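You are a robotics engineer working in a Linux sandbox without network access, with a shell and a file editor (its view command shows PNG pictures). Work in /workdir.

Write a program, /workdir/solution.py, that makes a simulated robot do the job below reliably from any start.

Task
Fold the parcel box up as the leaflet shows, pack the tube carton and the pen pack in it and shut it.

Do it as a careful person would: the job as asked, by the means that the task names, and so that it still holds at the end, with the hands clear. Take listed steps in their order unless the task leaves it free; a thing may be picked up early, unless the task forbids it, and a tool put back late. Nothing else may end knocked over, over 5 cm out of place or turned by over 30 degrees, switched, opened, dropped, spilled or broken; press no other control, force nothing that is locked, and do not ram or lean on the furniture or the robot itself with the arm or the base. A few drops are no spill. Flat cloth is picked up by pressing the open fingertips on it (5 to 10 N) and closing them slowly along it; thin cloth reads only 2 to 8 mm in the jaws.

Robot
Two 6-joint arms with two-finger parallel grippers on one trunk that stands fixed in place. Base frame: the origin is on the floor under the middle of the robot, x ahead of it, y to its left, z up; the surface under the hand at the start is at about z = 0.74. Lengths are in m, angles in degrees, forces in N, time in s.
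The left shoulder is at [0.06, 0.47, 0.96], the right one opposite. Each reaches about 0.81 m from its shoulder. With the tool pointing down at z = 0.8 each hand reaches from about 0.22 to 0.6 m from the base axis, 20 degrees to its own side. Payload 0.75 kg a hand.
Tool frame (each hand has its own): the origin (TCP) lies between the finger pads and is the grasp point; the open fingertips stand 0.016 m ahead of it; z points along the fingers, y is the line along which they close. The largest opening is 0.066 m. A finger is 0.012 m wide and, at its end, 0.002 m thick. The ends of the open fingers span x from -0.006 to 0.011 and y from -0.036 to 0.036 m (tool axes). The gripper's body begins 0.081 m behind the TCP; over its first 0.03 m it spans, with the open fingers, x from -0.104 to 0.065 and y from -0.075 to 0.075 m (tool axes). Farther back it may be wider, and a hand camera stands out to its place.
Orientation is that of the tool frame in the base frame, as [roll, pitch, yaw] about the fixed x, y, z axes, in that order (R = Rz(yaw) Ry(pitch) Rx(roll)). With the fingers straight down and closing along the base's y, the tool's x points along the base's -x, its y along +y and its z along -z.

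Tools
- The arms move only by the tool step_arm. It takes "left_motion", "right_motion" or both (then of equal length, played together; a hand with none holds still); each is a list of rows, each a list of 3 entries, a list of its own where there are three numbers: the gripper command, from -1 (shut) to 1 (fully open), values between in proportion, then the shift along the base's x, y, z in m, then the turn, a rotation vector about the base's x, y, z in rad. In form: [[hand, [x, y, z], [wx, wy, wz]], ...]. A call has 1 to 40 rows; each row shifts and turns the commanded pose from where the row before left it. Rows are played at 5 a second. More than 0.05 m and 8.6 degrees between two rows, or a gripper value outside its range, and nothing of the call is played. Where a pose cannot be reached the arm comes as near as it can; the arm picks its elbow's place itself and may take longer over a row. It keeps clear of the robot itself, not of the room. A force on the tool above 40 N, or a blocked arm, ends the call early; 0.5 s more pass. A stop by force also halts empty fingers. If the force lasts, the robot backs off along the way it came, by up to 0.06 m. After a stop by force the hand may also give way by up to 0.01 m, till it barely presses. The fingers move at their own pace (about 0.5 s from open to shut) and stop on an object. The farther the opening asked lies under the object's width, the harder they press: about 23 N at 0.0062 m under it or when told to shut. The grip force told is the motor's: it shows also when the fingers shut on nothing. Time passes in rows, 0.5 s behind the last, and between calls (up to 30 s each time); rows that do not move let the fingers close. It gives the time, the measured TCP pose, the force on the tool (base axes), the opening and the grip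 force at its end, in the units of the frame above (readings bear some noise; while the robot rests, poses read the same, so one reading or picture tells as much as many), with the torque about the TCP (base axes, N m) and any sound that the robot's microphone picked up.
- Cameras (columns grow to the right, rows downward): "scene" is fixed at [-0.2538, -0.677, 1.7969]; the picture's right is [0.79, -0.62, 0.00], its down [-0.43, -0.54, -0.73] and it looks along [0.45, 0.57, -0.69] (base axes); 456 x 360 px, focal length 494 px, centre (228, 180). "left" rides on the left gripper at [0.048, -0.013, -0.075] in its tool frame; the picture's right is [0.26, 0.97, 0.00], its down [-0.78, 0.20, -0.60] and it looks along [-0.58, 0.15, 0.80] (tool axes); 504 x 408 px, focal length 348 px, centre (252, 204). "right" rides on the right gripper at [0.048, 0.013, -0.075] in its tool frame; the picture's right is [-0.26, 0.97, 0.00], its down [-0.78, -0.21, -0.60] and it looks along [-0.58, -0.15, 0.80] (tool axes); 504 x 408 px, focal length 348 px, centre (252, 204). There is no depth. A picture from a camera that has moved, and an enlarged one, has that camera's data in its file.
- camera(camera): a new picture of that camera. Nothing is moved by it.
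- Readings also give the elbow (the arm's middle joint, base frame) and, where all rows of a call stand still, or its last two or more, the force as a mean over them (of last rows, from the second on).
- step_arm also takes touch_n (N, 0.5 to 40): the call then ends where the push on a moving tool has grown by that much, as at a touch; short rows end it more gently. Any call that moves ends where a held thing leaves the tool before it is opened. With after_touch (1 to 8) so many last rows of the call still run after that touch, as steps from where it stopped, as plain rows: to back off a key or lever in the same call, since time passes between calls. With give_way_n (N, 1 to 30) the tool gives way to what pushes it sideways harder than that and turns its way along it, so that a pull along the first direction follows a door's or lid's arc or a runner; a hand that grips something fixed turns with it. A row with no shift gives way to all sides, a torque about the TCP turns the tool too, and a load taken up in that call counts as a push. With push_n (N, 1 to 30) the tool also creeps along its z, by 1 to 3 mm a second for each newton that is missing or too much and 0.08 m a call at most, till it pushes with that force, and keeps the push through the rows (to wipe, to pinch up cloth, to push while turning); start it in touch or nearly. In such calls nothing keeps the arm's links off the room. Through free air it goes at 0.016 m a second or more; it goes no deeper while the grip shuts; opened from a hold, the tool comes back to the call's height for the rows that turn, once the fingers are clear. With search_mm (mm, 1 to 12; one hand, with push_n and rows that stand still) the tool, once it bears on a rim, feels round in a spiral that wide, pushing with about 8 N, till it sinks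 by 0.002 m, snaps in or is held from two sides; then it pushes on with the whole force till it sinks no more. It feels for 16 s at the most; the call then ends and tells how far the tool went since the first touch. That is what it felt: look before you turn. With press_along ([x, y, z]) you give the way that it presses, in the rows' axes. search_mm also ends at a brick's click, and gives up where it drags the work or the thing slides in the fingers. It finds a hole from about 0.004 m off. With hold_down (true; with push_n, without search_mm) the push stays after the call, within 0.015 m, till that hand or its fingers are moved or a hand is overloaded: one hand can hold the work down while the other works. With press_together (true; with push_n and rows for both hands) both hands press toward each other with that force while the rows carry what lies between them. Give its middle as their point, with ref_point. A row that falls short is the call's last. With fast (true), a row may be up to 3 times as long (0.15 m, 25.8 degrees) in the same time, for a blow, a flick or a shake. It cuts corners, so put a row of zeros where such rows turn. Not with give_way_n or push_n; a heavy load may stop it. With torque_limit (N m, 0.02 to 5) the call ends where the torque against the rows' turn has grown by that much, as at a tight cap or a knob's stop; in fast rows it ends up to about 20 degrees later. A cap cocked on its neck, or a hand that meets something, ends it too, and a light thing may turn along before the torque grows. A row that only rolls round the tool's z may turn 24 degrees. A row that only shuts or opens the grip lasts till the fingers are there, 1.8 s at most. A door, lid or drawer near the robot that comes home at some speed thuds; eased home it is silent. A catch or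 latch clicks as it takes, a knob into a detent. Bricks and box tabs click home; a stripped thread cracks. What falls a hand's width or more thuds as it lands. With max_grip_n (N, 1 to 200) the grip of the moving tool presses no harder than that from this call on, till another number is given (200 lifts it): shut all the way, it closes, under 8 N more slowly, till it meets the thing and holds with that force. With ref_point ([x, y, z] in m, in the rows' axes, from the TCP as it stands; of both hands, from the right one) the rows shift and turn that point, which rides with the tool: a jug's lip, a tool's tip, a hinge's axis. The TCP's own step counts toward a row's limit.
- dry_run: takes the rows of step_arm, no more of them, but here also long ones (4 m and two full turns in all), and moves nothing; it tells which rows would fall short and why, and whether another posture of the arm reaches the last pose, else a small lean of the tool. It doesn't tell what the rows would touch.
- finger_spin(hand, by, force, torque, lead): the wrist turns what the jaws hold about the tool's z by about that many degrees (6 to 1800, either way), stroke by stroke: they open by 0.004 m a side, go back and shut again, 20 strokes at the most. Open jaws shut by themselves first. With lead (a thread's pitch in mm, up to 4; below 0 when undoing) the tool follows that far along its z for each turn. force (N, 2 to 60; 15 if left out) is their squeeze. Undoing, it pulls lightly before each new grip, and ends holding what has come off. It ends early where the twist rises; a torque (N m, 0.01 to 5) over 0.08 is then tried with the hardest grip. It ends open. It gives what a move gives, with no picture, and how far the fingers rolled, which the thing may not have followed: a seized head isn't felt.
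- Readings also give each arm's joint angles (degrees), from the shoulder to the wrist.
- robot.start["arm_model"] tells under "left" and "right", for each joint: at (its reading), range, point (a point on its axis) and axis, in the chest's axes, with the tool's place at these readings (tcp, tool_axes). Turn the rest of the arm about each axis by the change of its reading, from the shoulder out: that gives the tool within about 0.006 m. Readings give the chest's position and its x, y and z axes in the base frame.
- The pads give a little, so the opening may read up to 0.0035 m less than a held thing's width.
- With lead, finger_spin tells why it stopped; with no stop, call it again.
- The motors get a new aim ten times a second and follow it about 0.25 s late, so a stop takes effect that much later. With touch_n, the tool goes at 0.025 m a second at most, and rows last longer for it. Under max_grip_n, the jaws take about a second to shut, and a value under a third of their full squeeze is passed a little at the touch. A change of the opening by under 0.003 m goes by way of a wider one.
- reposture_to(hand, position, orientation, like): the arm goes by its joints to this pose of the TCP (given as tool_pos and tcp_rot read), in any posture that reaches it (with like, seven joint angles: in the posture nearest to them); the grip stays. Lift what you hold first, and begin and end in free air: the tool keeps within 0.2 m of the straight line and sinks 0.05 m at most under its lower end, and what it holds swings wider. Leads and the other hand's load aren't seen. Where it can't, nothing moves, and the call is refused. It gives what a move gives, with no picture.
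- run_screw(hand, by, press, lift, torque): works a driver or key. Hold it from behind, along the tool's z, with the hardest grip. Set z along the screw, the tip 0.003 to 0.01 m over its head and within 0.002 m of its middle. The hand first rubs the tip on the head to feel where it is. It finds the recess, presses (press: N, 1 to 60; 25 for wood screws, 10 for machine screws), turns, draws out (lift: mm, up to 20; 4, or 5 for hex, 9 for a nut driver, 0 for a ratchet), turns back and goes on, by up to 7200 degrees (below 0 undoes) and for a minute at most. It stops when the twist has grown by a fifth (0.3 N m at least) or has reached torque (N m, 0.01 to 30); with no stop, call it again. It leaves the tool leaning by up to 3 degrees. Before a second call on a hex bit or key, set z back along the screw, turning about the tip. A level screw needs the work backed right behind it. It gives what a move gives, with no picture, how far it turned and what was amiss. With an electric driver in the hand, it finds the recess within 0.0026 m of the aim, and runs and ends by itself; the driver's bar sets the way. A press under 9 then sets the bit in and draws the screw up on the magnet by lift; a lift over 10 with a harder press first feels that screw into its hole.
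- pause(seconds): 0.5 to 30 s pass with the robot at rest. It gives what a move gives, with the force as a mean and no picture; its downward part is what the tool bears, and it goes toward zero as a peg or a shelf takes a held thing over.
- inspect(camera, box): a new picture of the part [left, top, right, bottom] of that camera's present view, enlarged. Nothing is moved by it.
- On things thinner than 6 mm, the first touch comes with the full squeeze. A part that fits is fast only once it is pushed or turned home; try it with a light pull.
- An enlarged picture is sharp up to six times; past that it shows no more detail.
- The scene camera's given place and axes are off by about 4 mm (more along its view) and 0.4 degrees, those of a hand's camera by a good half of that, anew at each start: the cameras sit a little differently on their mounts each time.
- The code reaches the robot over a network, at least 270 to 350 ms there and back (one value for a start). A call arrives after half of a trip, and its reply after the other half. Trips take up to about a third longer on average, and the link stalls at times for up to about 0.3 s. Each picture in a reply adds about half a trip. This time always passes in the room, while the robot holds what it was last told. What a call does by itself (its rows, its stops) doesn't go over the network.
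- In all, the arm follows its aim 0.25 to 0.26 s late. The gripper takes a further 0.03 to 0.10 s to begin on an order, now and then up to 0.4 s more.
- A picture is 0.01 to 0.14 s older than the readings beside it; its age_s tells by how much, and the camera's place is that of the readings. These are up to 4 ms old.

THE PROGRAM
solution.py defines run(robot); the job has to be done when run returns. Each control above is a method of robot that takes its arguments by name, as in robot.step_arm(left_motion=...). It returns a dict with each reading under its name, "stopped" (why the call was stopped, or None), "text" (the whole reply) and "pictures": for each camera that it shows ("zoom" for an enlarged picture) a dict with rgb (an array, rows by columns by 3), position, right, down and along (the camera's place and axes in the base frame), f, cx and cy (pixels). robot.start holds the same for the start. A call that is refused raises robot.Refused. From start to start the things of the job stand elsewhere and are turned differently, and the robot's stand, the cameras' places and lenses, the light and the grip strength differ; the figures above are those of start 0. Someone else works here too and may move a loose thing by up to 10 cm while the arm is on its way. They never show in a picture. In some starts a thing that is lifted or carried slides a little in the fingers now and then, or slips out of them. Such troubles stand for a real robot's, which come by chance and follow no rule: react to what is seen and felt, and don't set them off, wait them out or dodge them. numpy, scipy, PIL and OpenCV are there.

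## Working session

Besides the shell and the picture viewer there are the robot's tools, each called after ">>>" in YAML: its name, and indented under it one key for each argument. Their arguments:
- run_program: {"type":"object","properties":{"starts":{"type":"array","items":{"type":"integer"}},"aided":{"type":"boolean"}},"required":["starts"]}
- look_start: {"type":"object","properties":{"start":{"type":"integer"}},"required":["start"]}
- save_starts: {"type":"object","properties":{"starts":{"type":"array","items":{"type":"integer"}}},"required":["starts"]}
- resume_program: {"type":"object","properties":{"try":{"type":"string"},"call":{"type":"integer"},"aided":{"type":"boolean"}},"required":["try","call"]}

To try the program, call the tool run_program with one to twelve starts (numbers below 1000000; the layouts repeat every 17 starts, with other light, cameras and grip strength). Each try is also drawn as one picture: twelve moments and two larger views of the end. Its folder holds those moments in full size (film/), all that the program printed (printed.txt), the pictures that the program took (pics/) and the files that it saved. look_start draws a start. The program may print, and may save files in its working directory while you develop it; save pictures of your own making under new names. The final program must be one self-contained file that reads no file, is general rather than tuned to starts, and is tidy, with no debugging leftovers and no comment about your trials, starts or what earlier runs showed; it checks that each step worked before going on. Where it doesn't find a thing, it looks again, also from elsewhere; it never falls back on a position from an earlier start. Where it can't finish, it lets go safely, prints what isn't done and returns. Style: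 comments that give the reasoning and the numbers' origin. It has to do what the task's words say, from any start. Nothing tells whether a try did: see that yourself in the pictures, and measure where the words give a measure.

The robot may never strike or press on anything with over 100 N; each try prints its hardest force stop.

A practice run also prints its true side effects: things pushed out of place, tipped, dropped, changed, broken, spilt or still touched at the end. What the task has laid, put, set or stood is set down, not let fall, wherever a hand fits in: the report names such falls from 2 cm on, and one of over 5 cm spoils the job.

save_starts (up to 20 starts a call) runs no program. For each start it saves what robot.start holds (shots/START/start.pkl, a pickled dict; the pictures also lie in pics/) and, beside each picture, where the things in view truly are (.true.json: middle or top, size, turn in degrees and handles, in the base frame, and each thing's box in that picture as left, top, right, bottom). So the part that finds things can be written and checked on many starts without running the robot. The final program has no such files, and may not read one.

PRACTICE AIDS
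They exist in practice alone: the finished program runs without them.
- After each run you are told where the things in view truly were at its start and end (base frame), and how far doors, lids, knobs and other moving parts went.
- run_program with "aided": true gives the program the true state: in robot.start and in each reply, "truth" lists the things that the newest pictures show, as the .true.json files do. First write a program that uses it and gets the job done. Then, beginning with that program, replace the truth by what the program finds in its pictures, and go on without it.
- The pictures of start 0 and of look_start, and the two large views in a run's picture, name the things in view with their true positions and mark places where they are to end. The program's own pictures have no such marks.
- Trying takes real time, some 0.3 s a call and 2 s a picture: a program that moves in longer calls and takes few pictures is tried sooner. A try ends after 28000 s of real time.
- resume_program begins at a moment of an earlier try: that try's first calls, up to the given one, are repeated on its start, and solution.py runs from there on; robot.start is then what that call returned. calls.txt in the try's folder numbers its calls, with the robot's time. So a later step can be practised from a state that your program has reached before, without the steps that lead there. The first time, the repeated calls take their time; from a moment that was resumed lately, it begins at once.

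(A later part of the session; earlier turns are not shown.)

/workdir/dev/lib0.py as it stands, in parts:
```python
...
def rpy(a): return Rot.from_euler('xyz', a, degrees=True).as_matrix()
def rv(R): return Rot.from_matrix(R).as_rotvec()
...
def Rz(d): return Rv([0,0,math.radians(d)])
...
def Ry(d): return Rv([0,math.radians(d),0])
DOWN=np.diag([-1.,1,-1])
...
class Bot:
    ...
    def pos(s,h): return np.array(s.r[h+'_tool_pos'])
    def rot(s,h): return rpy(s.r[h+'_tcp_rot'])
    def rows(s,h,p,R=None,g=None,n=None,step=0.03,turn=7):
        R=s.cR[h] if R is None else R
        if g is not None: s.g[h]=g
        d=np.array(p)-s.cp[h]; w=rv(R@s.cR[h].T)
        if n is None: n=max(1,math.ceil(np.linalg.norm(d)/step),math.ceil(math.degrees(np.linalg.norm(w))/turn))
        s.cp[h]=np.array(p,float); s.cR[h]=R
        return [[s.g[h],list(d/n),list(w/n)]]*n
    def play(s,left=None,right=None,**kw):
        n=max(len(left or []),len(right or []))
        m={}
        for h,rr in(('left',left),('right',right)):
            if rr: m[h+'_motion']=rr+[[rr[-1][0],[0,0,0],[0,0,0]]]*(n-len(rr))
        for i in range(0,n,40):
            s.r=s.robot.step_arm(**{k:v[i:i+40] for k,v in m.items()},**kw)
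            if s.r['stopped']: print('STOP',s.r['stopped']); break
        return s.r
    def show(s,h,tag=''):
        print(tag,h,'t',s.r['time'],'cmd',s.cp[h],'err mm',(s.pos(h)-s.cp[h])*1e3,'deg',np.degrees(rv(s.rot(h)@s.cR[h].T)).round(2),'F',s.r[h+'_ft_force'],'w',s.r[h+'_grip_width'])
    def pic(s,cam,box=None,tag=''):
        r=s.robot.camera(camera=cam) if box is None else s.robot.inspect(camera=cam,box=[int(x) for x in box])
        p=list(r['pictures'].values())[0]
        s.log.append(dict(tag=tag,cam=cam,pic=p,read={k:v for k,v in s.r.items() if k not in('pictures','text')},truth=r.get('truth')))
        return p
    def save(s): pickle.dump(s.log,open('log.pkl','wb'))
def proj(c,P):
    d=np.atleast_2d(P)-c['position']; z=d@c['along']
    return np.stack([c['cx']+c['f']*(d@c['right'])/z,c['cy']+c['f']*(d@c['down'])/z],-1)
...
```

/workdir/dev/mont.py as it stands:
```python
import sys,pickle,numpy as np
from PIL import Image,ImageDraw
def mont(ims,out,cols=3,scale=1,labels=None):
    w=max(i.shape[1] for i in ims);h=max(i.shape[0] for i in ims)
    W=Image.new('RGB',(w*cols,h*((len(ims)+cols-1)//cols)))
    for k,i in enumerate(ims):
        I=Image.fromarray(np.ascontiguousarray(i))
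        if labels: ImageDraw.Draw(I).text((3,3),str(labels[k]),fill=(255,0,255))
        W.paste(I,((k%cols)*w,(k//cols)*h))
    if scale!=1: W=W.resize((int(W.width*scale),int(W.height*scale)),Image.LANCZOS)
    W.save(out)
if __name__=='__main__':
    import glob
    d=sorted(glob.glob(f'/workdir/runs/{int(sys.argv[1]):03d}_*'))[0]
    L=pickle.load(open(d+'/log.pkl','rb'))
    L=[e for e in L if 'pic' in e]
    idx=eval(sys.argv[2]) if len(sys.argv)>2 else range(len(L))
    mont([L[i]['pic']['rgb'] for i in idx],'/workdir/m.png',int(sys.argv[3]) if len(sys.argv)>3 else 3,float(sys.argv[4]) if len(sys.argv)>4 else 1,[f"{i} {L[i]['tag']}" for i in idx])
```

View /workdir/m.png

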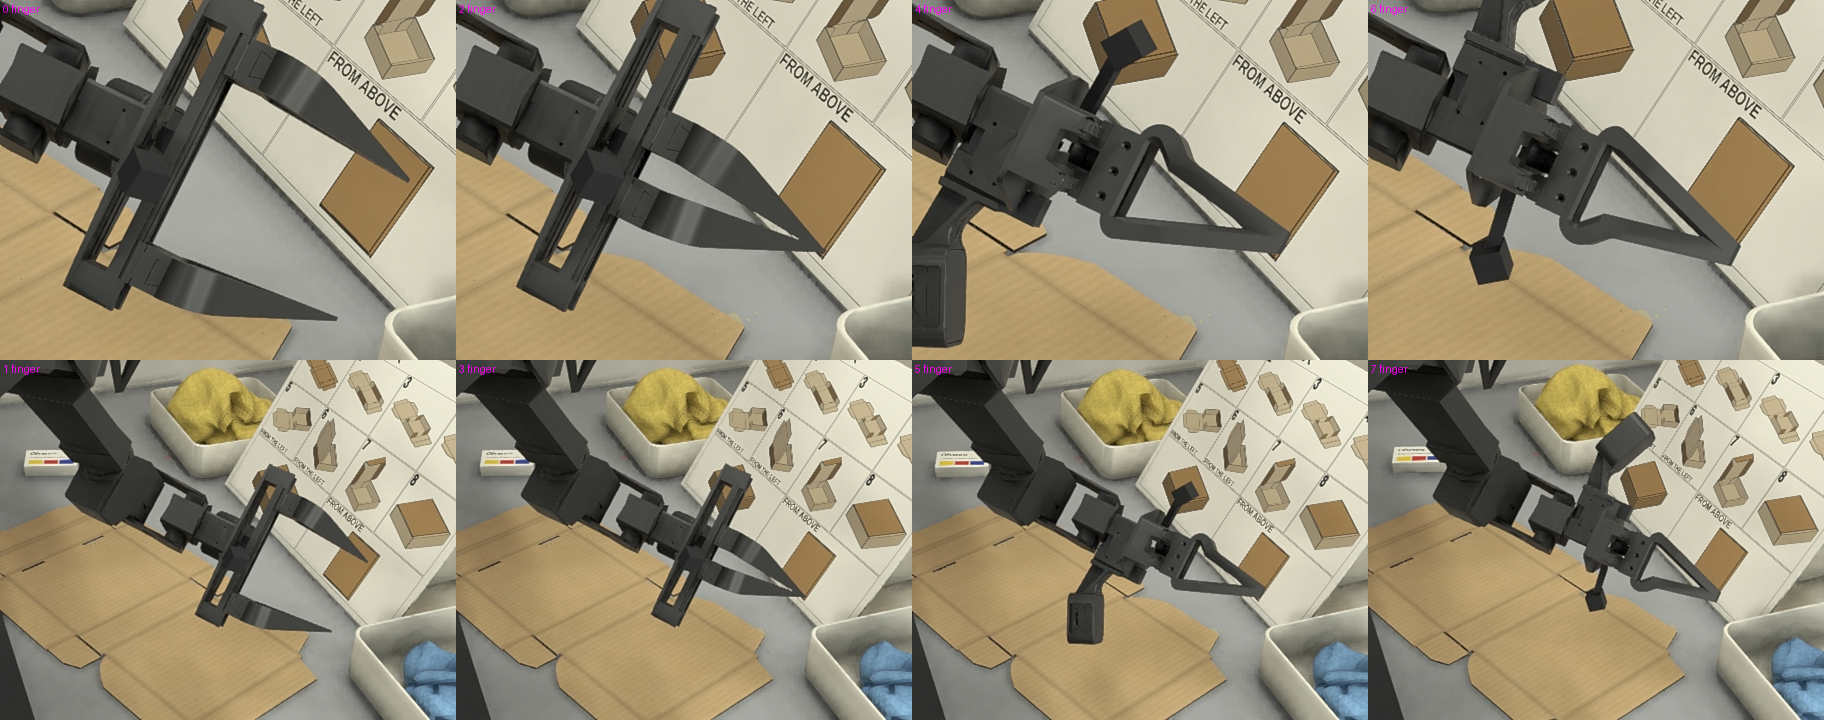

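```bash
cd /workdir; cat > dev/t.py <<'EOF'
exec(open('dev/lib0.py').read())
import cv2
L=pickle.load(open('runs/004_start7/log.pkl','rb'))
outs=[]
for i,ax in ((2,1),(4,0)):
    S=3
    z=np.arange(-220,40,1/S)/1e3;w=np.arange(120,-120,-1/S)/1e3
    zz,ww=np.meshgrid(z,w)
    out=np.zeros(zz.shape+(3,),np.uint8)
    for e in (L[i+1],L[i]):
        p=np.array(e['read']['right_tool_pos']);R=rpy(e['read']['right_tcp_rot'])
        P=p+zz[...,None]*R[:,2]+ww[...,None]*R[:,ax]
        q=proj(e['pic'],P.reshape(-1,3)).reshape(zz.shape+(2,)).astype(np.float32)-0.5
        im=cv2.remap(e['pic']['rgb'],q[...,0],q[...,1],cv2.INTER_CUBIC)
        ok=(q[...,0]>2)&(q[...,0]<453)&(q[...,1]>2)&(q[...,1]<357)
        out[ok]=im[ok]
    out=(255*(out/255.)**0.6).astype(np.uint8)
    for k in range(-220,40,20):
        x=int((k+220)*S); cv2.line(out,(x,0),(x,720),(255,0,255) if k==0 else (150,150,255),1); cv2.putText(out,str(k),(x+2,15),0,0.4,(255,0,255))
    for k in range(-120,120,20):
        y=int((120-k)*S); cv2.line(out,(0,y),(780,y),(255,0,255) if k==0 else (150,150,255),1); cv2.putText(out,str(k),(2,y-2),0,0.4,(255,0,255))
    outs.append(out)
cv2.imwrite('m.png',np.hstack(outs)[...,::-1])
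EOF
python3 dev/t.py
```

```text
(no output)
```

View /workdir/m.png

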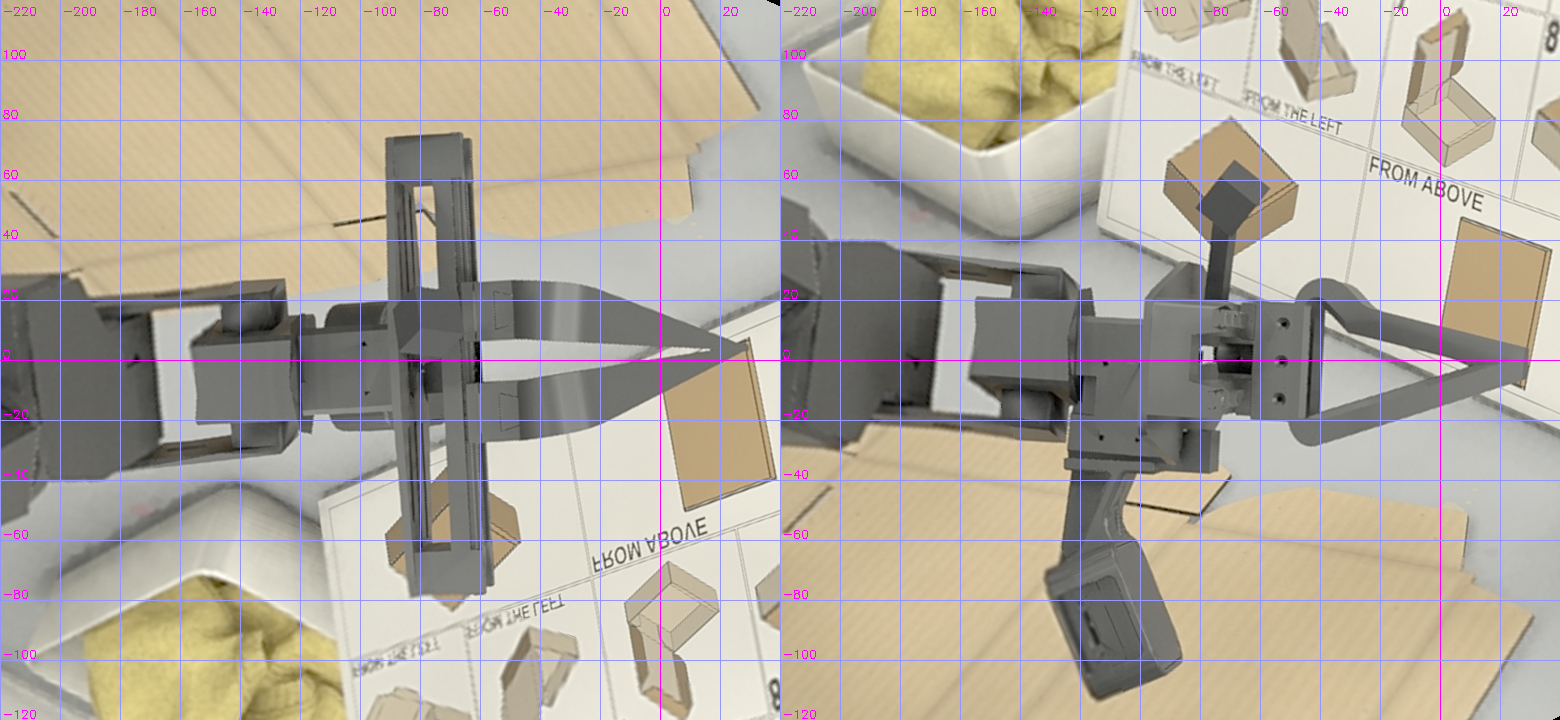

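```bash
cd /workdir
cat > dev/lib1.py <<'EOF'
SHORT={'parcel box '+a:b for a,b in [('left side','LS'),('right side','RS'),('left front ear','LFE'),('right front ear','RFE'),('left back ear','LBE'),('right back ear','RBE'),('front wall','FW'),('wall top','WT'),('inner wall','IW'),('back wall','BW'),('lid','LID'),('left lid wing','LW'),('right lid wing','RW'),('lid flap','FL')]}
def tr(r):
    T={t['name']:t for t in r.get('truth',[])}
    s=' '.join(f"{SHORT[n]}={t['now']:.0f}" for n,t in T.items() if n in SHORT and abs(t['now'])>0.5)
    if 'parcel box' in T: t=T['parcel box']; s+=f" | {t['centre']} {t['yaw']} tilt {t['tilt']}"
    return s
def boxframe(r):
    t=[t for t in r['truth'] if t['name']=='parcel box'][0]
    return np.array([t['centre'][0],t['centre'][1],0.74]),Rz(t['yaw']-180)
TIP=0.016
def lean(az,tilt,roll=0):
    # hand stands toward azimuth az (deg), tilt from vertical; roll 0: tool x points toward az (small camera underneath)
    return Rz(az)@Ry(tilt)@Rz(180)@DOWN@Rz(roll)
EOF
cat > dev/e3.py <<'EOF'
def run(robot):
    b=Bot(robot); sc=robot.start['pictures']['scene']
    b.play(left=b.rows('left',[0.25,0.5,1.0],DOWN),right=b.rows('right',[0.25,-0.42,1.0],DOWN))
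    b.pic('scene'); b.r=robot.pause(seconds=0.5)
    o,B=boxframe(b.r); W=lambda u,v,z: o+B@np.array([u,v,z])/1e3
    def tcp(R,P,y=0): return P-R@np.array([0,y,TIP])
    def st(h,tag): 
        R=b.rot(h); print(tag,'tip',(B.T@(b.pos(h)+R[:,2]*TIP-o)*1e3).round(1),'lag',(B.T@(b.pos(h)-b.cp[h])*1e3).round(1),'F',(B.T@b.r[h+'_ft_force']).round(1),tr(b.r))
    RR=lean(-120,30)
    RL=B@lean(90,40,90)
    y=0.012*np.sign(-RL[2,1])
    b.play(right=b.rows('right',tcp(RR,W(0,-40,30)),RR,-1),left=b.rows('left',tcp(RL,W(0,200,30),y),RL,-0.3))
    st('right','above');st('left','above')
    for k in range(8):
        b.play(right=b.rows('right',b.cp['right']+[0,0,-0.006]),left=b.rows('left',b.cp['left']+[0,0,-0.005]));st('right','down');st('left','down')
    b.pic('left')
    for k in range(9):
        b.play(left=b.rows('left',b.cp['left']+B@[0,-0.005,0]));st('left','in')
    b.pic('left')
    for k in range(10):
        b.play(left=b.rows('left',b.cp['left']+B@[0,-0.001,0.004]));st('left','up')
    b.pic('left')
    b.save()
EOF
cat dev/lib0.py dev/kin.py dev/lib1.py dev/e3.py > solution.py
```

```text
(no output)
```

>>> run_program:
  starts: [1]
  aided: true

```text
start 1: the program ran to its end; ended at 43 s after 34 calls; force stops 1, the hardest at 40 N; side effects: post box is still touched; picture: runs/005_start1/film.png
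truly, at the start (base frame, m): parcel box middle [0.424, 0.027, 0.741], turned 172.0 degrees; tube carton middle [0.349, 0.321, 0.749], turned -64.0 degrees; parcel box inside top [0.424, 0.025, 0.743], turned 172.0 degrees; pen pack middle [0.441, -0.358, 0.749], turned 44.0 degrees; parcel box right front ear middle [0.326, 0.148, 0.741], turned to -0.0 degrees (shut 90.0, open 0.0); parcel box inner wall middle [0.445, 0.181, 0.741], turned to 0.0 degrees (shut 90.0, open 0.0); parcel box wall top middle [0.442, 0.156, 0.741], turned to -0.0 degrees (shut 90.0, open 0.0); parcel box front wall middle [0.438, 0.13, 0.741], turned to -0.0 degrees (shut 90.0, open 0.0); parcel box right lid wing middle [0.294, -0.164, 0.741], turned to 0.0 degrees (shut 90.0, open 0.0); parcel box lid middle [0.398, -0.175, 0.741], turned to 0.0 degrees (shut 90.0, open 0.0); parcel box back wall middle [0.411, -0.077, 0.741], turned to -0.0 degrees (shut 90.0, open 0.0); parcel box left front ear middle [0.552, 0.117, 0.741], turned to -0.0 degrees (shut 90.0, open 0.0); parcel box lid flap middle [0.385, -0.269, 0.741], turned to 0.0 degrees (shut 90.0, open 0.0); parcel box left lid wing middle [0.501, -0.191, 0.741], turned to 0.0 degrees (shut 90.0, open 0.0); parcel box left side middle [0.538, 0.012, 0.741], turned to 0.0 degrees (shut 90.0, open 0.0); parcel box left back ear middle [0.524, -0.091, 0.741], turned to 0.0 degrees (shut 90.0, open 0.0)
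truly, at the end (base frame, m): parcel box middle [0.432, 0.029, 0.741], turned 173.0 degrees; tube carton middle [0.349, 0.321, 0.749], turned -64.0 degrees; parcel box inside top [0.432, 0.027, 0.743], turned 173.0 degrees; pen pack middle [0.441, -0.358, 0.749], turned 44.0 degrees; parcel box inner wall middle [0.453, 0.183, 0.742], turned to -0.0 degrees (shut 90.0, open 0.0); parcel box wall top middle [0.449, 0.158, 0.742], turned to -0.0 degrees (shut 90.0, open 0.0); parcel box back wall middle [0.419, -0.075, 0.741], turned to 0.0 degrees (shut 90.0, open 0.0); parcel box front wall middle [0.446, 0.132, 0.742], turned to 0.0 degrees (shut 90.0, open 0.0); parcel box right side middle [0.319, 0.043, 0.742], turned to 0.1 degrees (shut 90.0, open 0.0); parcel box right back ear middle [0.306, -0.059, 0.742], turned to 0.1 degrees (shut 90.0, open 0.0); parcel box right front ear middle [0.333, 0.149, 0.742], turned to -0.0 degrees (shut 90.0, open 0.0); parcel box left side middle [0.546, 0.014, 0.742], turned to 0.1 degrees (shut 90.0, open 0.0); parcel box left back ear middle [0.532, -0.089, 0.742], turned to 0.1 degrees (shut 90.0, open 0.0); parcel box left front ear middle [0.559, 0.12, 0.742], turned to -0.0 degrees (shut 90.0, open 0.0); parcel box lid middle [0.406, -0.173, 0.741], turned to -0.0 degrees (shut 90.0, open 0.0); parcel box right lid wing middle [0.302, -0.162, 0.742], turned to 0.0 degrees (shut 90.0, open 0.0)
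truly, parts that move: parcel box right front ear turns from 90 (shut) to 0 (open) degrees: -0 at the start, -0 to -0 on the way, -0 at the end; parcel box inner wall turns from 90 (shut) to 0 (open) degrees: 0 at the start, 0 to 0 on the way, -0 at the end; parcel box wall top turns from 90 (shut) to 0 (open) degrees: -0 at the start, -0 to -0 on the way, -0 at the end; parcel box front wall turns from 90 (shut) to 0 (open) degrees: -0 at the start, -0 to 0.3 on the way, 0 at the end; parcel box right lid wing turns from 90 (shut) to 0 (open) degrees: 0 at the start, 0 to 0 on the way, 0 at the end; parcel box lid turns from 90 (shut) to 0 (open) degrees: 0 at the start, -0.2 to 0 on the way, -0 at the end; parcel box back wall turns from 90 (shut) to 0 (open) degrees: -0 at the start, -0 to 0.2 on the way, 0 at the end; parcel box left front ear turns from 90 (shut) to 0 (open) degrees: -0 at the start, -0 to -0 on the way, -0 at the end
2.0 tilt 0
down tip [ -4.3 191.4  11.2] lag [-3.8  0.4  8.6] F [-9.9  4.  15.4]  | [0.431, 0.035, 0.741] 172.0 tilt 0
down tip [  5.5 -33.9   6.6] lag [ 5.3  5.5 24.2] F [-4.9 -8.8 23.1]  | [0.432, 0.036, 0.741] 172.0 tilt 0
down tip [ -4.3 191.9  11. ] lag [-3.9  1.  13.3] F [-16.1   8.   24.4]  | [0.432, 0.036, 0.741] 172.0 tilt 0
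in tip [ -4.2 191.8  11.1] lag [-3.8  6.  13.4] F [-17.2   9.9  26.3]  | [0.432, 0.037, 0.741] 172.0 tilt 0
in tip [ -3.1 191.3  11.2] lag [-2.7 10.4 13.5] F [-19.9  11.6  27.7]  | [0.432, 0.037, 0.741] 172.0 tilt 0
in tip [ -2.2 190.6  11.2] lag [-1.9 14.7 13.5] F [-20.2  13.3  29.4]  | [0.432, 0.037, 0.741] 172.0 tilt 0
STOP stopped in row 1 (left hand): the force on the tool passed its limit at 40 N (the readings are from after the stop); the commanded pose is now the measured one
in tip [  0.1 187.9  12.5] lag [ 0.4 17.1 14.8] F [-0.9  0.2  3.5]  | [0.433, 0.038, 0.741] 172.0 tilt 0
in tip [  0.9 184.7  12. ] lag [ 1.1 18.9 14.3] F [ 0.7 -0.8 -0.7]  | [0.433, 0.038, 0.741] 172.0 tilt 0
in tip [  0.4 183.3  12. ] lag [ 0.6 22.4 14.3] F [-0.5  0.   0. ]  | [0.433, 0.038, 0.741] 172.0 tilt 0
in tip [  0.1 179.5  12.4] lag [ 0.3 23.6 14.7] F [-2.7  3.4  1.3]  | [0.433, 0.038, 0.741] 172.0 tilt 0
in tip [  1.4 179.   12.1] lag [ 1.5 28.1 14.4] F [-3.2  3.   0.8]  | [0.433, 0.037, 0.741] 172.0 tilt 0
in tip [  3.2 176.8  13. ] lag [ 3.2 30.9 15.4] F [-1.9  4.3  1.9]  | [0.433, 0.035, 0.741] 172.0 tilt 0
up tip [  2.1 171.7  13.2] lag [ 2.2 26.8 11.6] F [-1.6  2.1  0.2]  | [0.433, 0.03, 0.741] 172.0 tilt 0
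up tip [  2.  170.4  13.7] lag [ 2.2 26.5  8.1] F [1.1 1.6 0.3]  | [0.433, 0.029, 0.741] 172.0 tilt 0
up tip [  0.7 169.5  14.4] lag [ 0.9 26.6  4.8] F [ 1.2  1.7 -1. ]  | [0.433, 0.029, 0.741] 172.0 tilt 0
up tip [ -3.5 161.6  17.1] lag [-3.  19.7  3.5] F [ 0.3 -0.3 -2.7]  | [0.432, 0.029, 0.741] 173.0 tilt 0
up tip [ -2.5 161.7  22.2] lag [-2.  20.7  4.6] F [ 0.5  0.1 -2.6]  | [0.432, 0.029, 0.741] 173.0 tilt 0
up tip [ -2.8 160.1  25.5] lag [-2.3 20.1  3.9] F [ 0.1 -1.5 -2.1]  | [0.432, 0.029, 0.741] 173.0 tilt 0
up tip [ -2.7 159.1  28.7] lag [-2.2 20.2  3.1] F [ 0.   0.6 -2.1]  | [0.432, 0.029, 0.741] 173.0 tilt 0
up tip [ -1.9 157.8  33.4] lag [-1.5 19.8  3.8] F [ 0.7 -0.8 -1.9]  | [0.432, 0.029, 0.741] 173.0 tilt 0
up tip [ -2.1 157.9  36.6] lag [-1.6 20.9  3. ] F [ 0.5  0.2 -2.3]  | [0.432, 0.029, 0.741] 173.0 tilt 0
up tip [ -2.2 155.9  41.4] lag [-1.7 19.9  3.8] F [-0.5  0.  -1. ]  | [0.432, 0.029, 0.741] 173.0 tilt 0
```

```bash
cd /workdir; head -20 runs/005*/printed.txt; python3 dev/mont.py 5 "[1,2,3]" 3
```

```text
above tip [ -1.2 -44.8  28.8] lag [-0.9 -4.7 -1.1] F [-1.4 -2.4  0.8]  | [0.424, 0.027, 0.741] 172.0 tilt 0
above tip [ -5.2 192.3  40. ] lag [-4.6  1.2  2.4] F [-2.4  0.5  1. ]  | [0.424, 0.027, 0.741] 172.0 tilt 0
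down tip [ -1.1 -45.3  22.3] lag [-0.8 -5.2 -1.6] F [-1.5 -1.3  2.1]  | [0.424, 0.027, 0.741] 172.0 tilt 0
down tip [ -3.8 191.7  36.8] lag [-3.3  0.7  4.2] F [-1.7  0.3  1.6]  | [0.424, 0.027, 0.741] 172.0 tilt 0
down tip [ -1.1 -44.8  17.6] lag [-0.8 -4.7 -0.3] F [-1.6 -1.6  0.7]  | [0.424, 0.027, 0.741] 172.0 tilt 0
down tip [ -3.8 191.6  31.8] lag [-3.3  0.6  4.2] F [-1.4 -0.8  1.6]  | [0.424, 0.027, 0.741] 172.0 tilt 0
down tip [ -1.3 -45.2  11.6] lag [-1.  -5.2 -0.3] F [-1.4 -2.8  1.3]  | [0.424, 0.027, 0.741] 172.0 tilt 0
down tip [ -3.1 191.3  26.9] lag [-2.7  0.3  4.3] F [0.2 0.3 1.3]  | [0.424, 0.027, 0.741] 172.0 tilt 0
down tip [ -0.6 -44.    7.3] lag [-0.3 -3.9  1.3] F [-2.2 -3.4  4.7]  | [0.425, 0.027, 0.741] 172.0 tilt 0
down tip [ -3.9 191.3  21.3] lag [-3.5  0.3  3.7] F [-1.2 -0.4  1.1]  | [0.425, 0.027, 0.741] 172.0 tilt 0
down tip [  1.3 -41.    7.3] lag [ 1.4 -1.1  7.2] F [-2.8 -5.9  9.6]  | [0.427, 0.03, 0.741] 172.0 tilt 0
down tip [ -5.2 191.3  15.5] lag [-4.7  0.3  2.9] F [-3.4  0.6  2. ]  | [0.427, 0.03, 0.741] 172.0 tilt 0
down tip [  2.7 -38.4   7.2] lag [ 2.8  1.3 13. ] F [-3.4 -5.4 14.4]  | [0.429, 0.032, 0.741] 172.0 tilt 0
down tip [ -4.7 191.2  11.7] lag [-4.3  0.2  4.1] F [-2.6  0.5  2.6]  | [0.429, 0.032, 0.741] 172.0 tilt 0
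down tip [  4.3 -35.8   7. ] lag [ 4.3  3.8 18.7] F [-4.8 -7.6 19.2]  | [0.431, 0.035, 0.741] 172.0 tilt 0
down tip [ -4.3 191.4  11.2] lag [-3.8  0.4  8.6] F [-9.9  4.  15.4]  | [0.431, 0.035, 0.741] 172.0 tilt 0
down tip [  5.5 -33.9   6.6] lag [ 5.3  5.5 24.2] F [-4.9 -8.8 23.1]  | [0.432, 0.036, 0.741] 172.0 tilt 0
down tip [ -4.3 191.9  11. ] lag [-3.9  1.  13.3] F [-16.1   8.   24.4]  | [0.432, 0.036, 0.741] 172.0 tilt 0
in tip [ -4.2 191.8  11.1] lag [-3.8  6.  13.4] F [-17.2   9.9  26.3]  | [0.432, 0.037, 0.741] 172.0 tilt 0
in tip [ -3.1 191.3  11.2] lag [-2.7 10.4 13.5] F [-19.9  11.6  27.7]  | [0.432, 0.037, 0.741] 172.0 tilt 0
```

View /workdir/m.png

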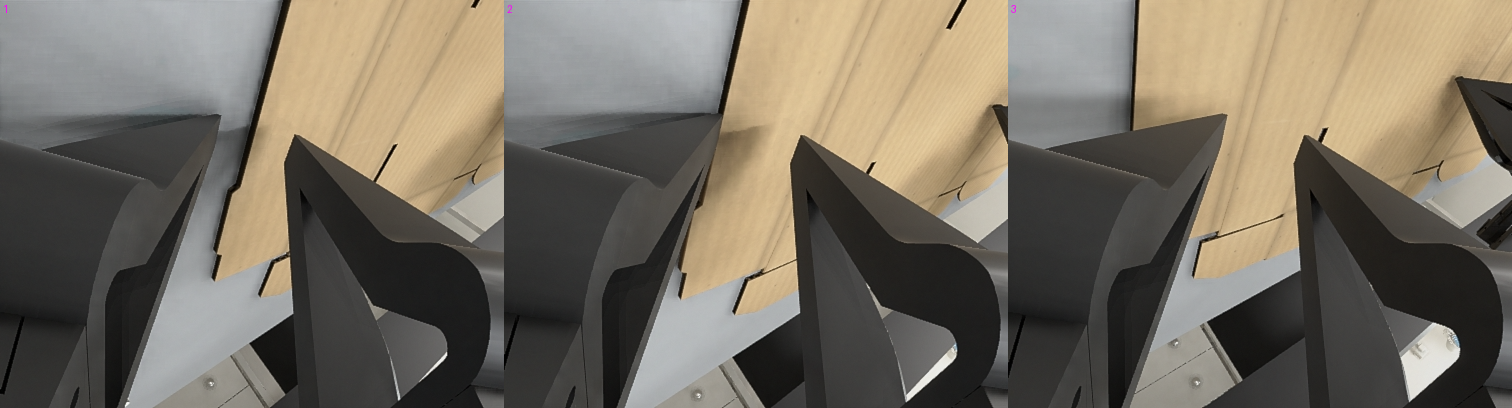

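```bash
cd /workdir; python3 - <<'EOF'
s=open('dev/lib0.py').read()
s=s.replace("""            if s.r['stopped']: print('STOP',s.r['stopped']); break
""","""            if s.r['stopped']:
                print('STOP',s.r['stopped'])
                for h in('left','right'):
                    if h+'_motion' in m: s.sync(h)
                break
""").replace("    def show(","    def sync(s,h): s.cp[h]=s.pos(h); s.cR[h]=s.rot(h)\n    def show(")
open('dev/lib0.py','w').write(s)
EOF
cat > dev/e4.py <<'EOF'
def run(robot):
    b=Bot(robot); sc=robot.start['pictures']['scene']
    b.play(left=b.rows('left',[0.25,0.5,1.0],DOWN),right=b.rows('right',[0.25,-0.42,1.0],DOWN))
    b.pic('scene'); b.r=robot.pause(seconds=0.5)
    o,B=boxframe(b.r); W=lambda u,v,z: o+B@np.array([u,v,z])/1e3
    def tcp(R,P,y=0): return P-R@np.array([0,y,TIP])
    def st(h,tag): 
        R=b.rot(h); print(tag,'tip',(B.T@(b.pos(h)+R[:,2]*TIP-o)*1e3).round(1),'lag',(B.T@(b.pos(h)-b.cp[h])*1e3).round(1),'F',(B.T@b.r[h+'_ft_force']).round(1),tr(b.r))
    RR=lean(-120,30)
    RL=B@lean(90,30,90)
    y=0.012*np.sign(-RL[2,1])
    b.play(right=b.rows('right',tcp(RR,W(0,-40,20)),RR,-1),left=b.rows('left',tcp(RL,W(0,200,30),y),RL,-0.3))
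    b.play(right=b.rows('right',b.cp['right']+[0,0,-0.04],step=0.004),touch_n=3);st('right','touch')
    b.play(right=b.rows('right',b.cp['right'],n=10),push_n=15,hold_down=True,press_along=[0,0,-1]);st('right','hold'); print(b.r['text'][:300])
    b.play(left=b.rows('left',b.cp['left']+[0,0,-0.04],step=0.004),touch_n=3);st('left','touch');st('right','')
    b.play(left=b.rows('left',b.cp['left']));st('left','zero')
    o,B=boxframe(b.r)
    b.play(left=b.rows('left',b.cp['left']+[0,0,-0.003]));st('left','dn')
    for k in range(8):
        b.play(left=b.rows('left',b.cp['left']+B@[0,-0.004,0]));st('left','in')
    b.pic('left')
    for k in range(10):
        b.play(left=b.rows('left',b.cp['left']+B@[0,-0.001,0.004]));st('left','up')
    st('right','')
    b.pic('left')
    b.save()
EOF
cat dev/lib0.py dev/kin.py dev/lib1.py dev/e4.py > solution.py
```

```text
(no output)
```

>>> run_program:
  starts: [1]
  aided: true

```text
start 1: the program ran to its end; ended at 41 s after 29 calls; force stops 0; side effects: post box is still touched; picture: runs/006_start1/film.png
truly, at the start (base frame, m): parcel box middle [0.424, 0.027, 0.741], turned 172.0 degrees; tube carton middle [0.349, 0.321, 0.749], turned -64.0 degrees; parcel box inside top [0.424, 0.025, 0.743], turned 172.0 degrees; pen pack middle [0.441, -0.358, 0.749], turned 44.0 degrees; parcel box right front ear middle [0.326, 0.148, 0.741], turned to -0.0 degrees (shut 90.0, open 0.0); parcel box inner wall middle [0.445, 0.181, 0.741], turned to 0.0 degrees (shut 90.0, open 0.0); parcel box wall top middle [0.442, 0.156, 0.741], turned to -0.0 degrees (shut 90.0, open 0.0); parcel box front wall middle [0.438, 0.13, 0.741], turned to -0.0 degrees (shut 90.0, open 0.0); parcel box right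 lid wing middle [0.294, -0.164, 0.741], turned to 0.0 degrees (shut 90.0, open 0.0); parcel box lid middle [0.398, -0.175, 0.741], turned to 0.0 degrees (shut 90.0, open 0.0); parcel box back wall middle [0.411, -0.077, 0.741], turned to -0.0 degrees (shut 90.0, open 0.0); parcel box left front ear middle [0.552, 0.117, 0.741], turned to -0.0 degrees (shut 90.0, open 0.0); parcel box lid flap middle [0.385, -0.269, 0.741], turned to 0.0 degrees (shut 90.0, open 0.0); parcel box left lid wing middle [0.501, -0.191, 0.741], turned to 0.0 degrees (shut 90.0, open 0.0); parcel box left side middle [0.538, 0.012, 0.741], turned to 0.0 degrees (shut 90.0, open 0.0); parcel box left back ear middle [0.524, -0.091, 0.741], turned to 0.0 degrees (shut 90.0, open 0.0)
truly, at the end (base frame, m): parcel box middle [0.431, 0.035, 0.741], turned 172.0 degrees; tube carton middle [0.349, 0.321, 0.749], turned -64.0 degrees; parcel box inside top [0.431, 0.033, 0.743], turned 172.0 degrees; pen pack middle [0.441, -0.358, 0.749], turned 44.0 degrees; parcel box inner wall middle [0.452, 0.189, 0.743], turned to 1.4 degrees (shut 90.0, open 0.0); parcel box wall top middle [0.448, 0.164, 0.742], turned to 1.2 degrees (shut 90.0, open 0.0); parcel box back wall middle [0.417, -0.068, 0.742], turned to 0.1 degrees (shut 90.0, open 0.0); parcel box front wall middle [0.445, 0.138, 0.742], turned to 0.5 degrees (shut 90.0, open 0.0); parcel box right front ear middle [0.332, 0.156, 0.742], turned to -0.0 degrees (shut 90.0, open 0.0); parcel box right side middle [0.318, 0.05, 0.742], turned to 0.1 degrees (shut 90.0, open 0.0); parcel box right back ear middle [0.304, -0.053, 0.742], turned to 0.1 degrees (shut 90.0, open 0.0); parcel box left side middle [0.544, 0.02, 0.742], turned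 to 0.1 degrees (shut 90.0, open 0.0); parcel box left back ear middle [0.53, -0.083, 0.742], turned to 0.1 degrees (shut 90.0, open 0.0); parcel box left front ear middle [0.558, 0.125, 0.742], turned to -0.0 degrees (shut 90.0, open 0.0); parcel box lid middle [0.404, -0.167, 0.742], turned to -0.1 degrees (shut 90.0, open 0.0); parcel box right lid wing middle [0.3, -0.155, 0.742], turned to 0.0 degrees (shut 90.0, open 0.0)
truly, parts that move: parcel box right front ear turns from 90 (shut) to 0 (open) degrees: -0 at the start, -0 to -0 on the way, -0 at the end; parcel box inner wall turns from 90 (shut) to 0 (open) degrees: 0 at the start, 0 to 1.4 on the way, 1.4 at the end; parcel box wall top turns from 90 (shut) to 0 (open) degrees: -0 at the start, -0 to 1.7 on the way, 1.2 at the end; parcel box front wall turns from 90 (shut) to 0 (open) degrees: -0 at the start, -0 to 3.5 on the way, 0.5 at the end; parcel box right lid wing turns from 90 (shut) to 0 (open) degrees: 0 at the start, 0 to 0 on the way, 0 at the end; parcel box lid turns from 90 (shut) to 0 (open) degrees: 0 at the start, -0.2 to 0 on the way, -0.1 at the end; parcel box back wall turns from 90 (shut) to 0 (open) degrees: -0 at the start, -0 to 0.1 on the way, 0.1 at the end; parcel box left front ear turns from 90 (shut) to 0 (open) degrees: -0 at the start, -0 to -0 on the way, -0 at the end
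ng as the tool got
touch tip [ -3.8 192.4   8.9] lag [0. 0. 0.] F [-0.8 -0.4  2.5]  | [0.43, 0.034, 0.741] 172.0 tilt 0
 tip [  3.2 -36.7   6.9] lag [ 3.8  7.  -0.7] F [-3.6 -6.5 15.5]  | [0.43, 0.034, 0.741] 172.0 tilt 0
zero tip [ -3.8 192.2   9. ] lag [ 0.  -0.1  0.1] F [-0.3 -0.6  0.9]  | [0.43, 0.034, 0.741] 172.0 tilt 0
dn tip [ -8.8 184.5   9. ] lag [-0.1 -0.1  3.1] F [-1.   0.4  3.4]  | [0.43, 0.034, 0.741] 172.0 tilt 0
in tip [ -8.7 184.5   9. ] lag [0.  3.9 3.1] F [-2.4  1.8  3.6]  | [0.43, 0.034, 0.741] 172.0 tilt 0
in tip [ -8.5 184.2   9.1] lag [0.3 7.6 3.2] F [-4.2  3.   6.9]  | [0.43, 0.034, 0.741] 172.0 tilt 0
in tip [ -7.8 180.2   9.2] lag [0.9 7.6 3.3] F [-3.8  2.2  3.1]  | [0.43, 0.034, 0.741] 172.0 tilt 0
in tip [ -7.3 178.7   9.2] lag [ 1.3 10.1  3.3] F [-3.8  5.4  8.3]  | [0.43, 0.034, 0.741] 172.0 tilt 0
in tip [ -5.4 176.1   9.1] lag [ 3.2 11.5  3.2] F [-5.9  5.   8.2]  | [0.43, 0.034, 0.741] 172.0 tilt 0
in tip [ -4.9 174.1   9.2] lag [ 3.7 13.5  3.3] F [-4.1  6.4  8. ]  | [0.431, 0.034, 0.741] 172.0 tilt 0
in tip [ -4.7 171.2   9.3] lag [ 3.9 14.6  3.4] F [-4.3  5.2  8.2]  | [0.431, 0.035, 0.741] 172.0 tilt 0
in tip [ -4.3 166.7   9.3] lag [ 4.2 14.   3.4] F [-3.6  5.4  6.6]  | [0.431, 0.035, 0.741] 172.0 tilt 0
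up tip [ -4.2 166.4   9.2] lag [ 4.4 14.7 -0.6] F [-3.   5.4  4.7]  | [0.431, 0.035, 0.741] 172.0 tilt 0
up tip [ -4.2 166.3   9.3] lag [ 4.4 15.5 -4.5] F [-1.2  5.7 -1.1]  | [0.431, 0.035, 0.741] 172.0 tilt 0
up tip [ -5.3 166.5   9.3] lag [ 3.4 16.7 -8.5] F [ 0.4  3.9 -1.9]  | [0.431, 0.035, 0.741] 172.0 tilt 0
up tip [ -5.7 166.4   9.8] lag [  3.   17.5 -12. ] F [ 1.9  5.3 -3.1]  | [0.431, 0.035, 0.741] 172.0 tilt 0
up tip [ -5.6 166.   13.3] lag [  3.2  18.2 -12.5] F [ 1.7  5.6 -2.2] WT=1 FW=2 | [0.431, 0.035, 0.741] 172.0 tilt 0
up tip [ -5.7 166.   17.1] lag [  3.1  19.1 -12.7] F [ 1.5  5.  -3.3] IW=1 WT=2 FW=4 | [0.431, 0.035, 0.741] 172.0 tilt 0
up tip [-15.1 147.   22.2] lag [ -6.    1.2 -11.6] F [-1.  -1.  -2.9] IW=1 WT=1 | [0.431, 0.035, 0.741] 172.0 tilt 0
up tip [-14.3 145.9  26.8] lag [ -5.2   1.1 -11. ] F [ 0.3  0.1 -2.4] IW=1 WT=1 | [0.431, 0.035, 0.741] 172.0 tilt 0
up tip [-13.7 146.3  30.9] lag [ -4.7   2.6 -10.9] F [ 0.2  0.1 -3. ] IW=1 WT=1 | [0.431, 0.035, 0.741] 172.0 tilt 0
up tip [-13.6 145.5  34.4] lag [ -4.6   2.7 -11.4] F [-1.1  0.1 -2.6] IW=1 WT=1 | [0.431, 0.035, 0.741] 172.0 tilt 0
 tip [ -1.1 -43.3   7.1] lag [ 4.4  8.1 -0.5] F [-1.2 -5.2 15.5] IW=1 WT=1 | [0.431, 0.035, 0.741] 172.0 tilt 0
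```

```bash
cd /workdir; head -20 runs/006*/printed.txt
```

```text
STOP stopped in row 6 (right hand): the force on the tool changed by as much as was asked; the commanded pose now lies on the row's line, as far along as the tool got
touch tip [ -0.8 -44.    7.3] lag [0. 0. 0.] F [-0.2  0.4  1.1]  | [0.425, 0.027, 0.741] 172.0 tilt 0
hold tip [  2.9 -37.    7. ] lag [ 3.5  6.7 -0.6] F [-3.5 -5.9 15.4]  | [0.43, 0.033, 0.741] 172.0 tilt 0
time: 15.7
left_tool_pos: [0.4481, 0.2258, 0.7924]
left_tcp_rot: [151.3, 1.8, -8.8]
left_ft_force: [0.2, 0.9, 0.4]
left_mean force: [-0.21, 0.06, 0.01]
left_ft_torque: [0.04, 0.02, -0.01]
left_grip_width: 0.0231
left_gripper_force: 0.0
left_joint angles: [20.2, 34.2, 0.0, 99.4, 39.0, 49.1, 165.0]
le
STOP stopped in row 11 (left hand): the force on the tool changed by as much as was asked; the commanded pose now lies on the row's line, as far along as the tool got
touch tip [ -3.8 192.4   8.9] lag [0. 0. 0.] F [-0.8 -0.4  2.5]  | [0.43, 0.034, 0.741] 172.0 tilt 0
 tip [  3.2 -36.7   6.9] lag [ 3.8  7.  -0.7] F [-3.6 -6.5 15.5]  | [0.43, 0.034, 0.741] 172.0 tilt 0
zero tip [ -3.8 192.2   9. ] lag [ 0.  -0.1  0.1] F [-0.3 -0.6  0.9]  | [0.43, 0.034, 0.741] 172.0 tilt 0
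dn tip [ -8.8 184.5   9. ] lag [-0.1 -0.1  3.1] F [-1.   0.4  3.4]  | [0.43, 0.034, 0.741] 172.0 tilt 0
in tip [ -8.7 184.5   9. ] lag [0.  3.9 3.1] F [-2.4  1.8  3.6]  | [0.43, 0.034, 0.741] 172.0 tilt 0
in tip [ -8.5 184.2   9.1] lag [0.3 7.6 3.2] F [-4.2  3.   6.9]  | [0.43, 0.034, 0.741] 172.0 tilt 0
```

```bash
cd /workdir; cat > dev/kin2.py <<'EOF'
L1,BEND,L2,L3=0.30594,math.atan2(0.06,0.3),0.300,0.1997
SH={'left':np.array([0.06,0.47,0.96]),'right':np.array([0.06,-0.47,0.96])}
T0=np.array([[0,0,1.],[0,1,0],[-1,0,0]])
def rx(a): c,s=math.cos(a),math.sin(a); return np.array([[1,0,0],[0,c,-s],[0,s,c]])
def ry(a): c,s=math.cos(a),math.sin(a); return np.array([[c,0,s],[0,1,0],[-s,0,c]])
def rz(a): c,s=math.cos(a),math.sin(a); return np.array([[c,-s,0],[s,c,0],[0,0,1]])
def joints_of(r,h):
    q=np.radians(r[h+'_joint angles'])[[0,1,3,4,5,6]]
    return q*[-1,1,1,-1,1,-1] if h=='left' else q
def fk(h,q,full=False):
    A=rz(q[0]); e=SH[h]+A@ry(q[1]+BEND)@[0,0,L1]; F=A@ry(q[1]+q[2]-math.pi/2)
    w=e+F[:,0]*L2; G=F@rx(q[3]); R=G@ry(q[4])@rx(q[5])@T0; p=w+R[:,2]*L3
    if not full: return p,R
    ax=np.array([[0,0,1],A[:,1],A[:,1],F[:,0],G[:,1],R[:,2]]); pt=np.array([SH[h],SH[h],e,w,w,w])
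    return p,R,np.vstack([np.cross(ax,p-pt).T,ax.T]),pt
QLIM=np.radians([[-175,175],[-104,70],[2,178],[-175,175],[-105,126],[-175,175]])
def ik(h,p,R,near=None):
    d=p-R[:,2]*L3-SH[h]; r=math.hypot(d[0],d[1]); D=np.linalg.norm(d)
    if D>L1+L2-1e-4: return None
    a=math.atan2(r,d[2])-math.acos((L1*L1+D*D-L2*L2)/(2*L1*D))
    q1=math.atan2(d[1],d[0]); q2=a-BEND; pitch=math.atan2(L1*math.cos(a)-d[2],r-L1*math.sin(a)); q3=pitch+math.pi/2-q2
    M=(rz(q1)@ry(pitch)).T@R@T0.T
    best=None
    for s in (1,-1):
        q5=s*math.acos(max(-1,min(1,M[0,0]))); q4=math.atan2(s*M[1,0],-s*M[2,0]); q6=math.atan2(s*M[0,1],s*M[0,2])
        q=np.array([q1,q2,q3,q4,q5,q6])
        if near is None: return q
        q[3:]=near[3:]+(q[3:]-near[3:]+math.pi)%(2*math.pi)-math.pi
        if best is None or abs(q-near).sum()<abs(best-near).sum(): best=q
    return best
EOF
cat > dev/t.py <<'EOF'
exec(open('dev/lib0.py').read());exec(open('dev/kin2.py').read())
import glob
E=[]
R_=[pickle.load(open(f'shots/{i}/start.pkl','rb')) for i in range(17)]+[e['read'] for f in glob.glob('runs/*/log.pkl') for e in pickle.load(open(f,'rb'))]
for r in R_:
  for h in SH:
    q=joints_of(r,h);p,R=fk(h,q);Rm=rpy(r[h+'_tcp_rot']);pm=np.array(r[h+'_tool_pos'])
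    q2=ik(h,pm,Rm,q)
    E.append(np.r_[R.T@(pm-p)*1e3,np.degrees(rv(Rm@R.T)),np.degrees(q2-q)])
E=np.array(E);print(E.mean(0),E.std(0),abs(E).max(0),sep='\n')
EOF
python3 dev/t.py
cat > dev/e5.py <<'EOF'
def run(robot):
    b=Bot(robot); D=[]
    RL=lean(110,30,45);RR=lean(-110,30,-45)
    pl=np.array([0.40,0.12,0.83]);pr=np.array([0.36,-0.12,0.83])
    b.play(left=b.rows('left',pl,RL,-1),right=b.rows('right',pr,RR,-1))
    def rec(tag):
        D.append(dict(tag=tag,cp=dict(b.cp),cR=dict(b.cR),read={k:v for k,v in b.r.items() if k not in('pictures','text','truth')}))
    rec('start')
    q={'left':ik('left',pl,RL),'right':ik('right',pr,RR)}
    def go(dq,n=1):
        m={}
        for h in q:
            q[h]=q[h]+np.radians(dq)*([-1,1,1,-1,1,-1] if h=='left' else 1); p,R=fk(h,q[h]); m[h]=b.rows(h,p,R,n=n)
        b.play(**m)
    base=np.array([1,1,-1,1,1,1.])
    for s,n in ((-0.4,8),(0.4,12),(-0.4,8)):
        for k in range(n): go(base*s); rec('step')
    for k in range(3): b.r=robot.pause(seconds=3); rec('pause')
    for s in (3,-3,3,-3):
        go(base*s,4); rec('big'); b.r=robot.pause(seconds=1); rec('pause')
    pickle.dump(D,open('log.pkl','wb'))
EOF
cat dev/lib0.py dev/kin2.py dev/lib1.py dev/e5.py > solution.py
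```

```text
[ 0.2378 -0.0289  0.0298  0.0123 -0.035   0.007  -0.0037 -0.0925  0.131  -0.0011 -0.0567 -0.0113]
[0.2685 0.2931 0.3229 0.0463 0.0525 0.0637 0.0408 0.0412 0.057  0.0586 0.0706 0.0895]
[0.732  0.8889 0.6732 0.1329 0.1472 0.1523 0.1208 0.2047 0.3108 0.3095 0.2126 0.2924]
```

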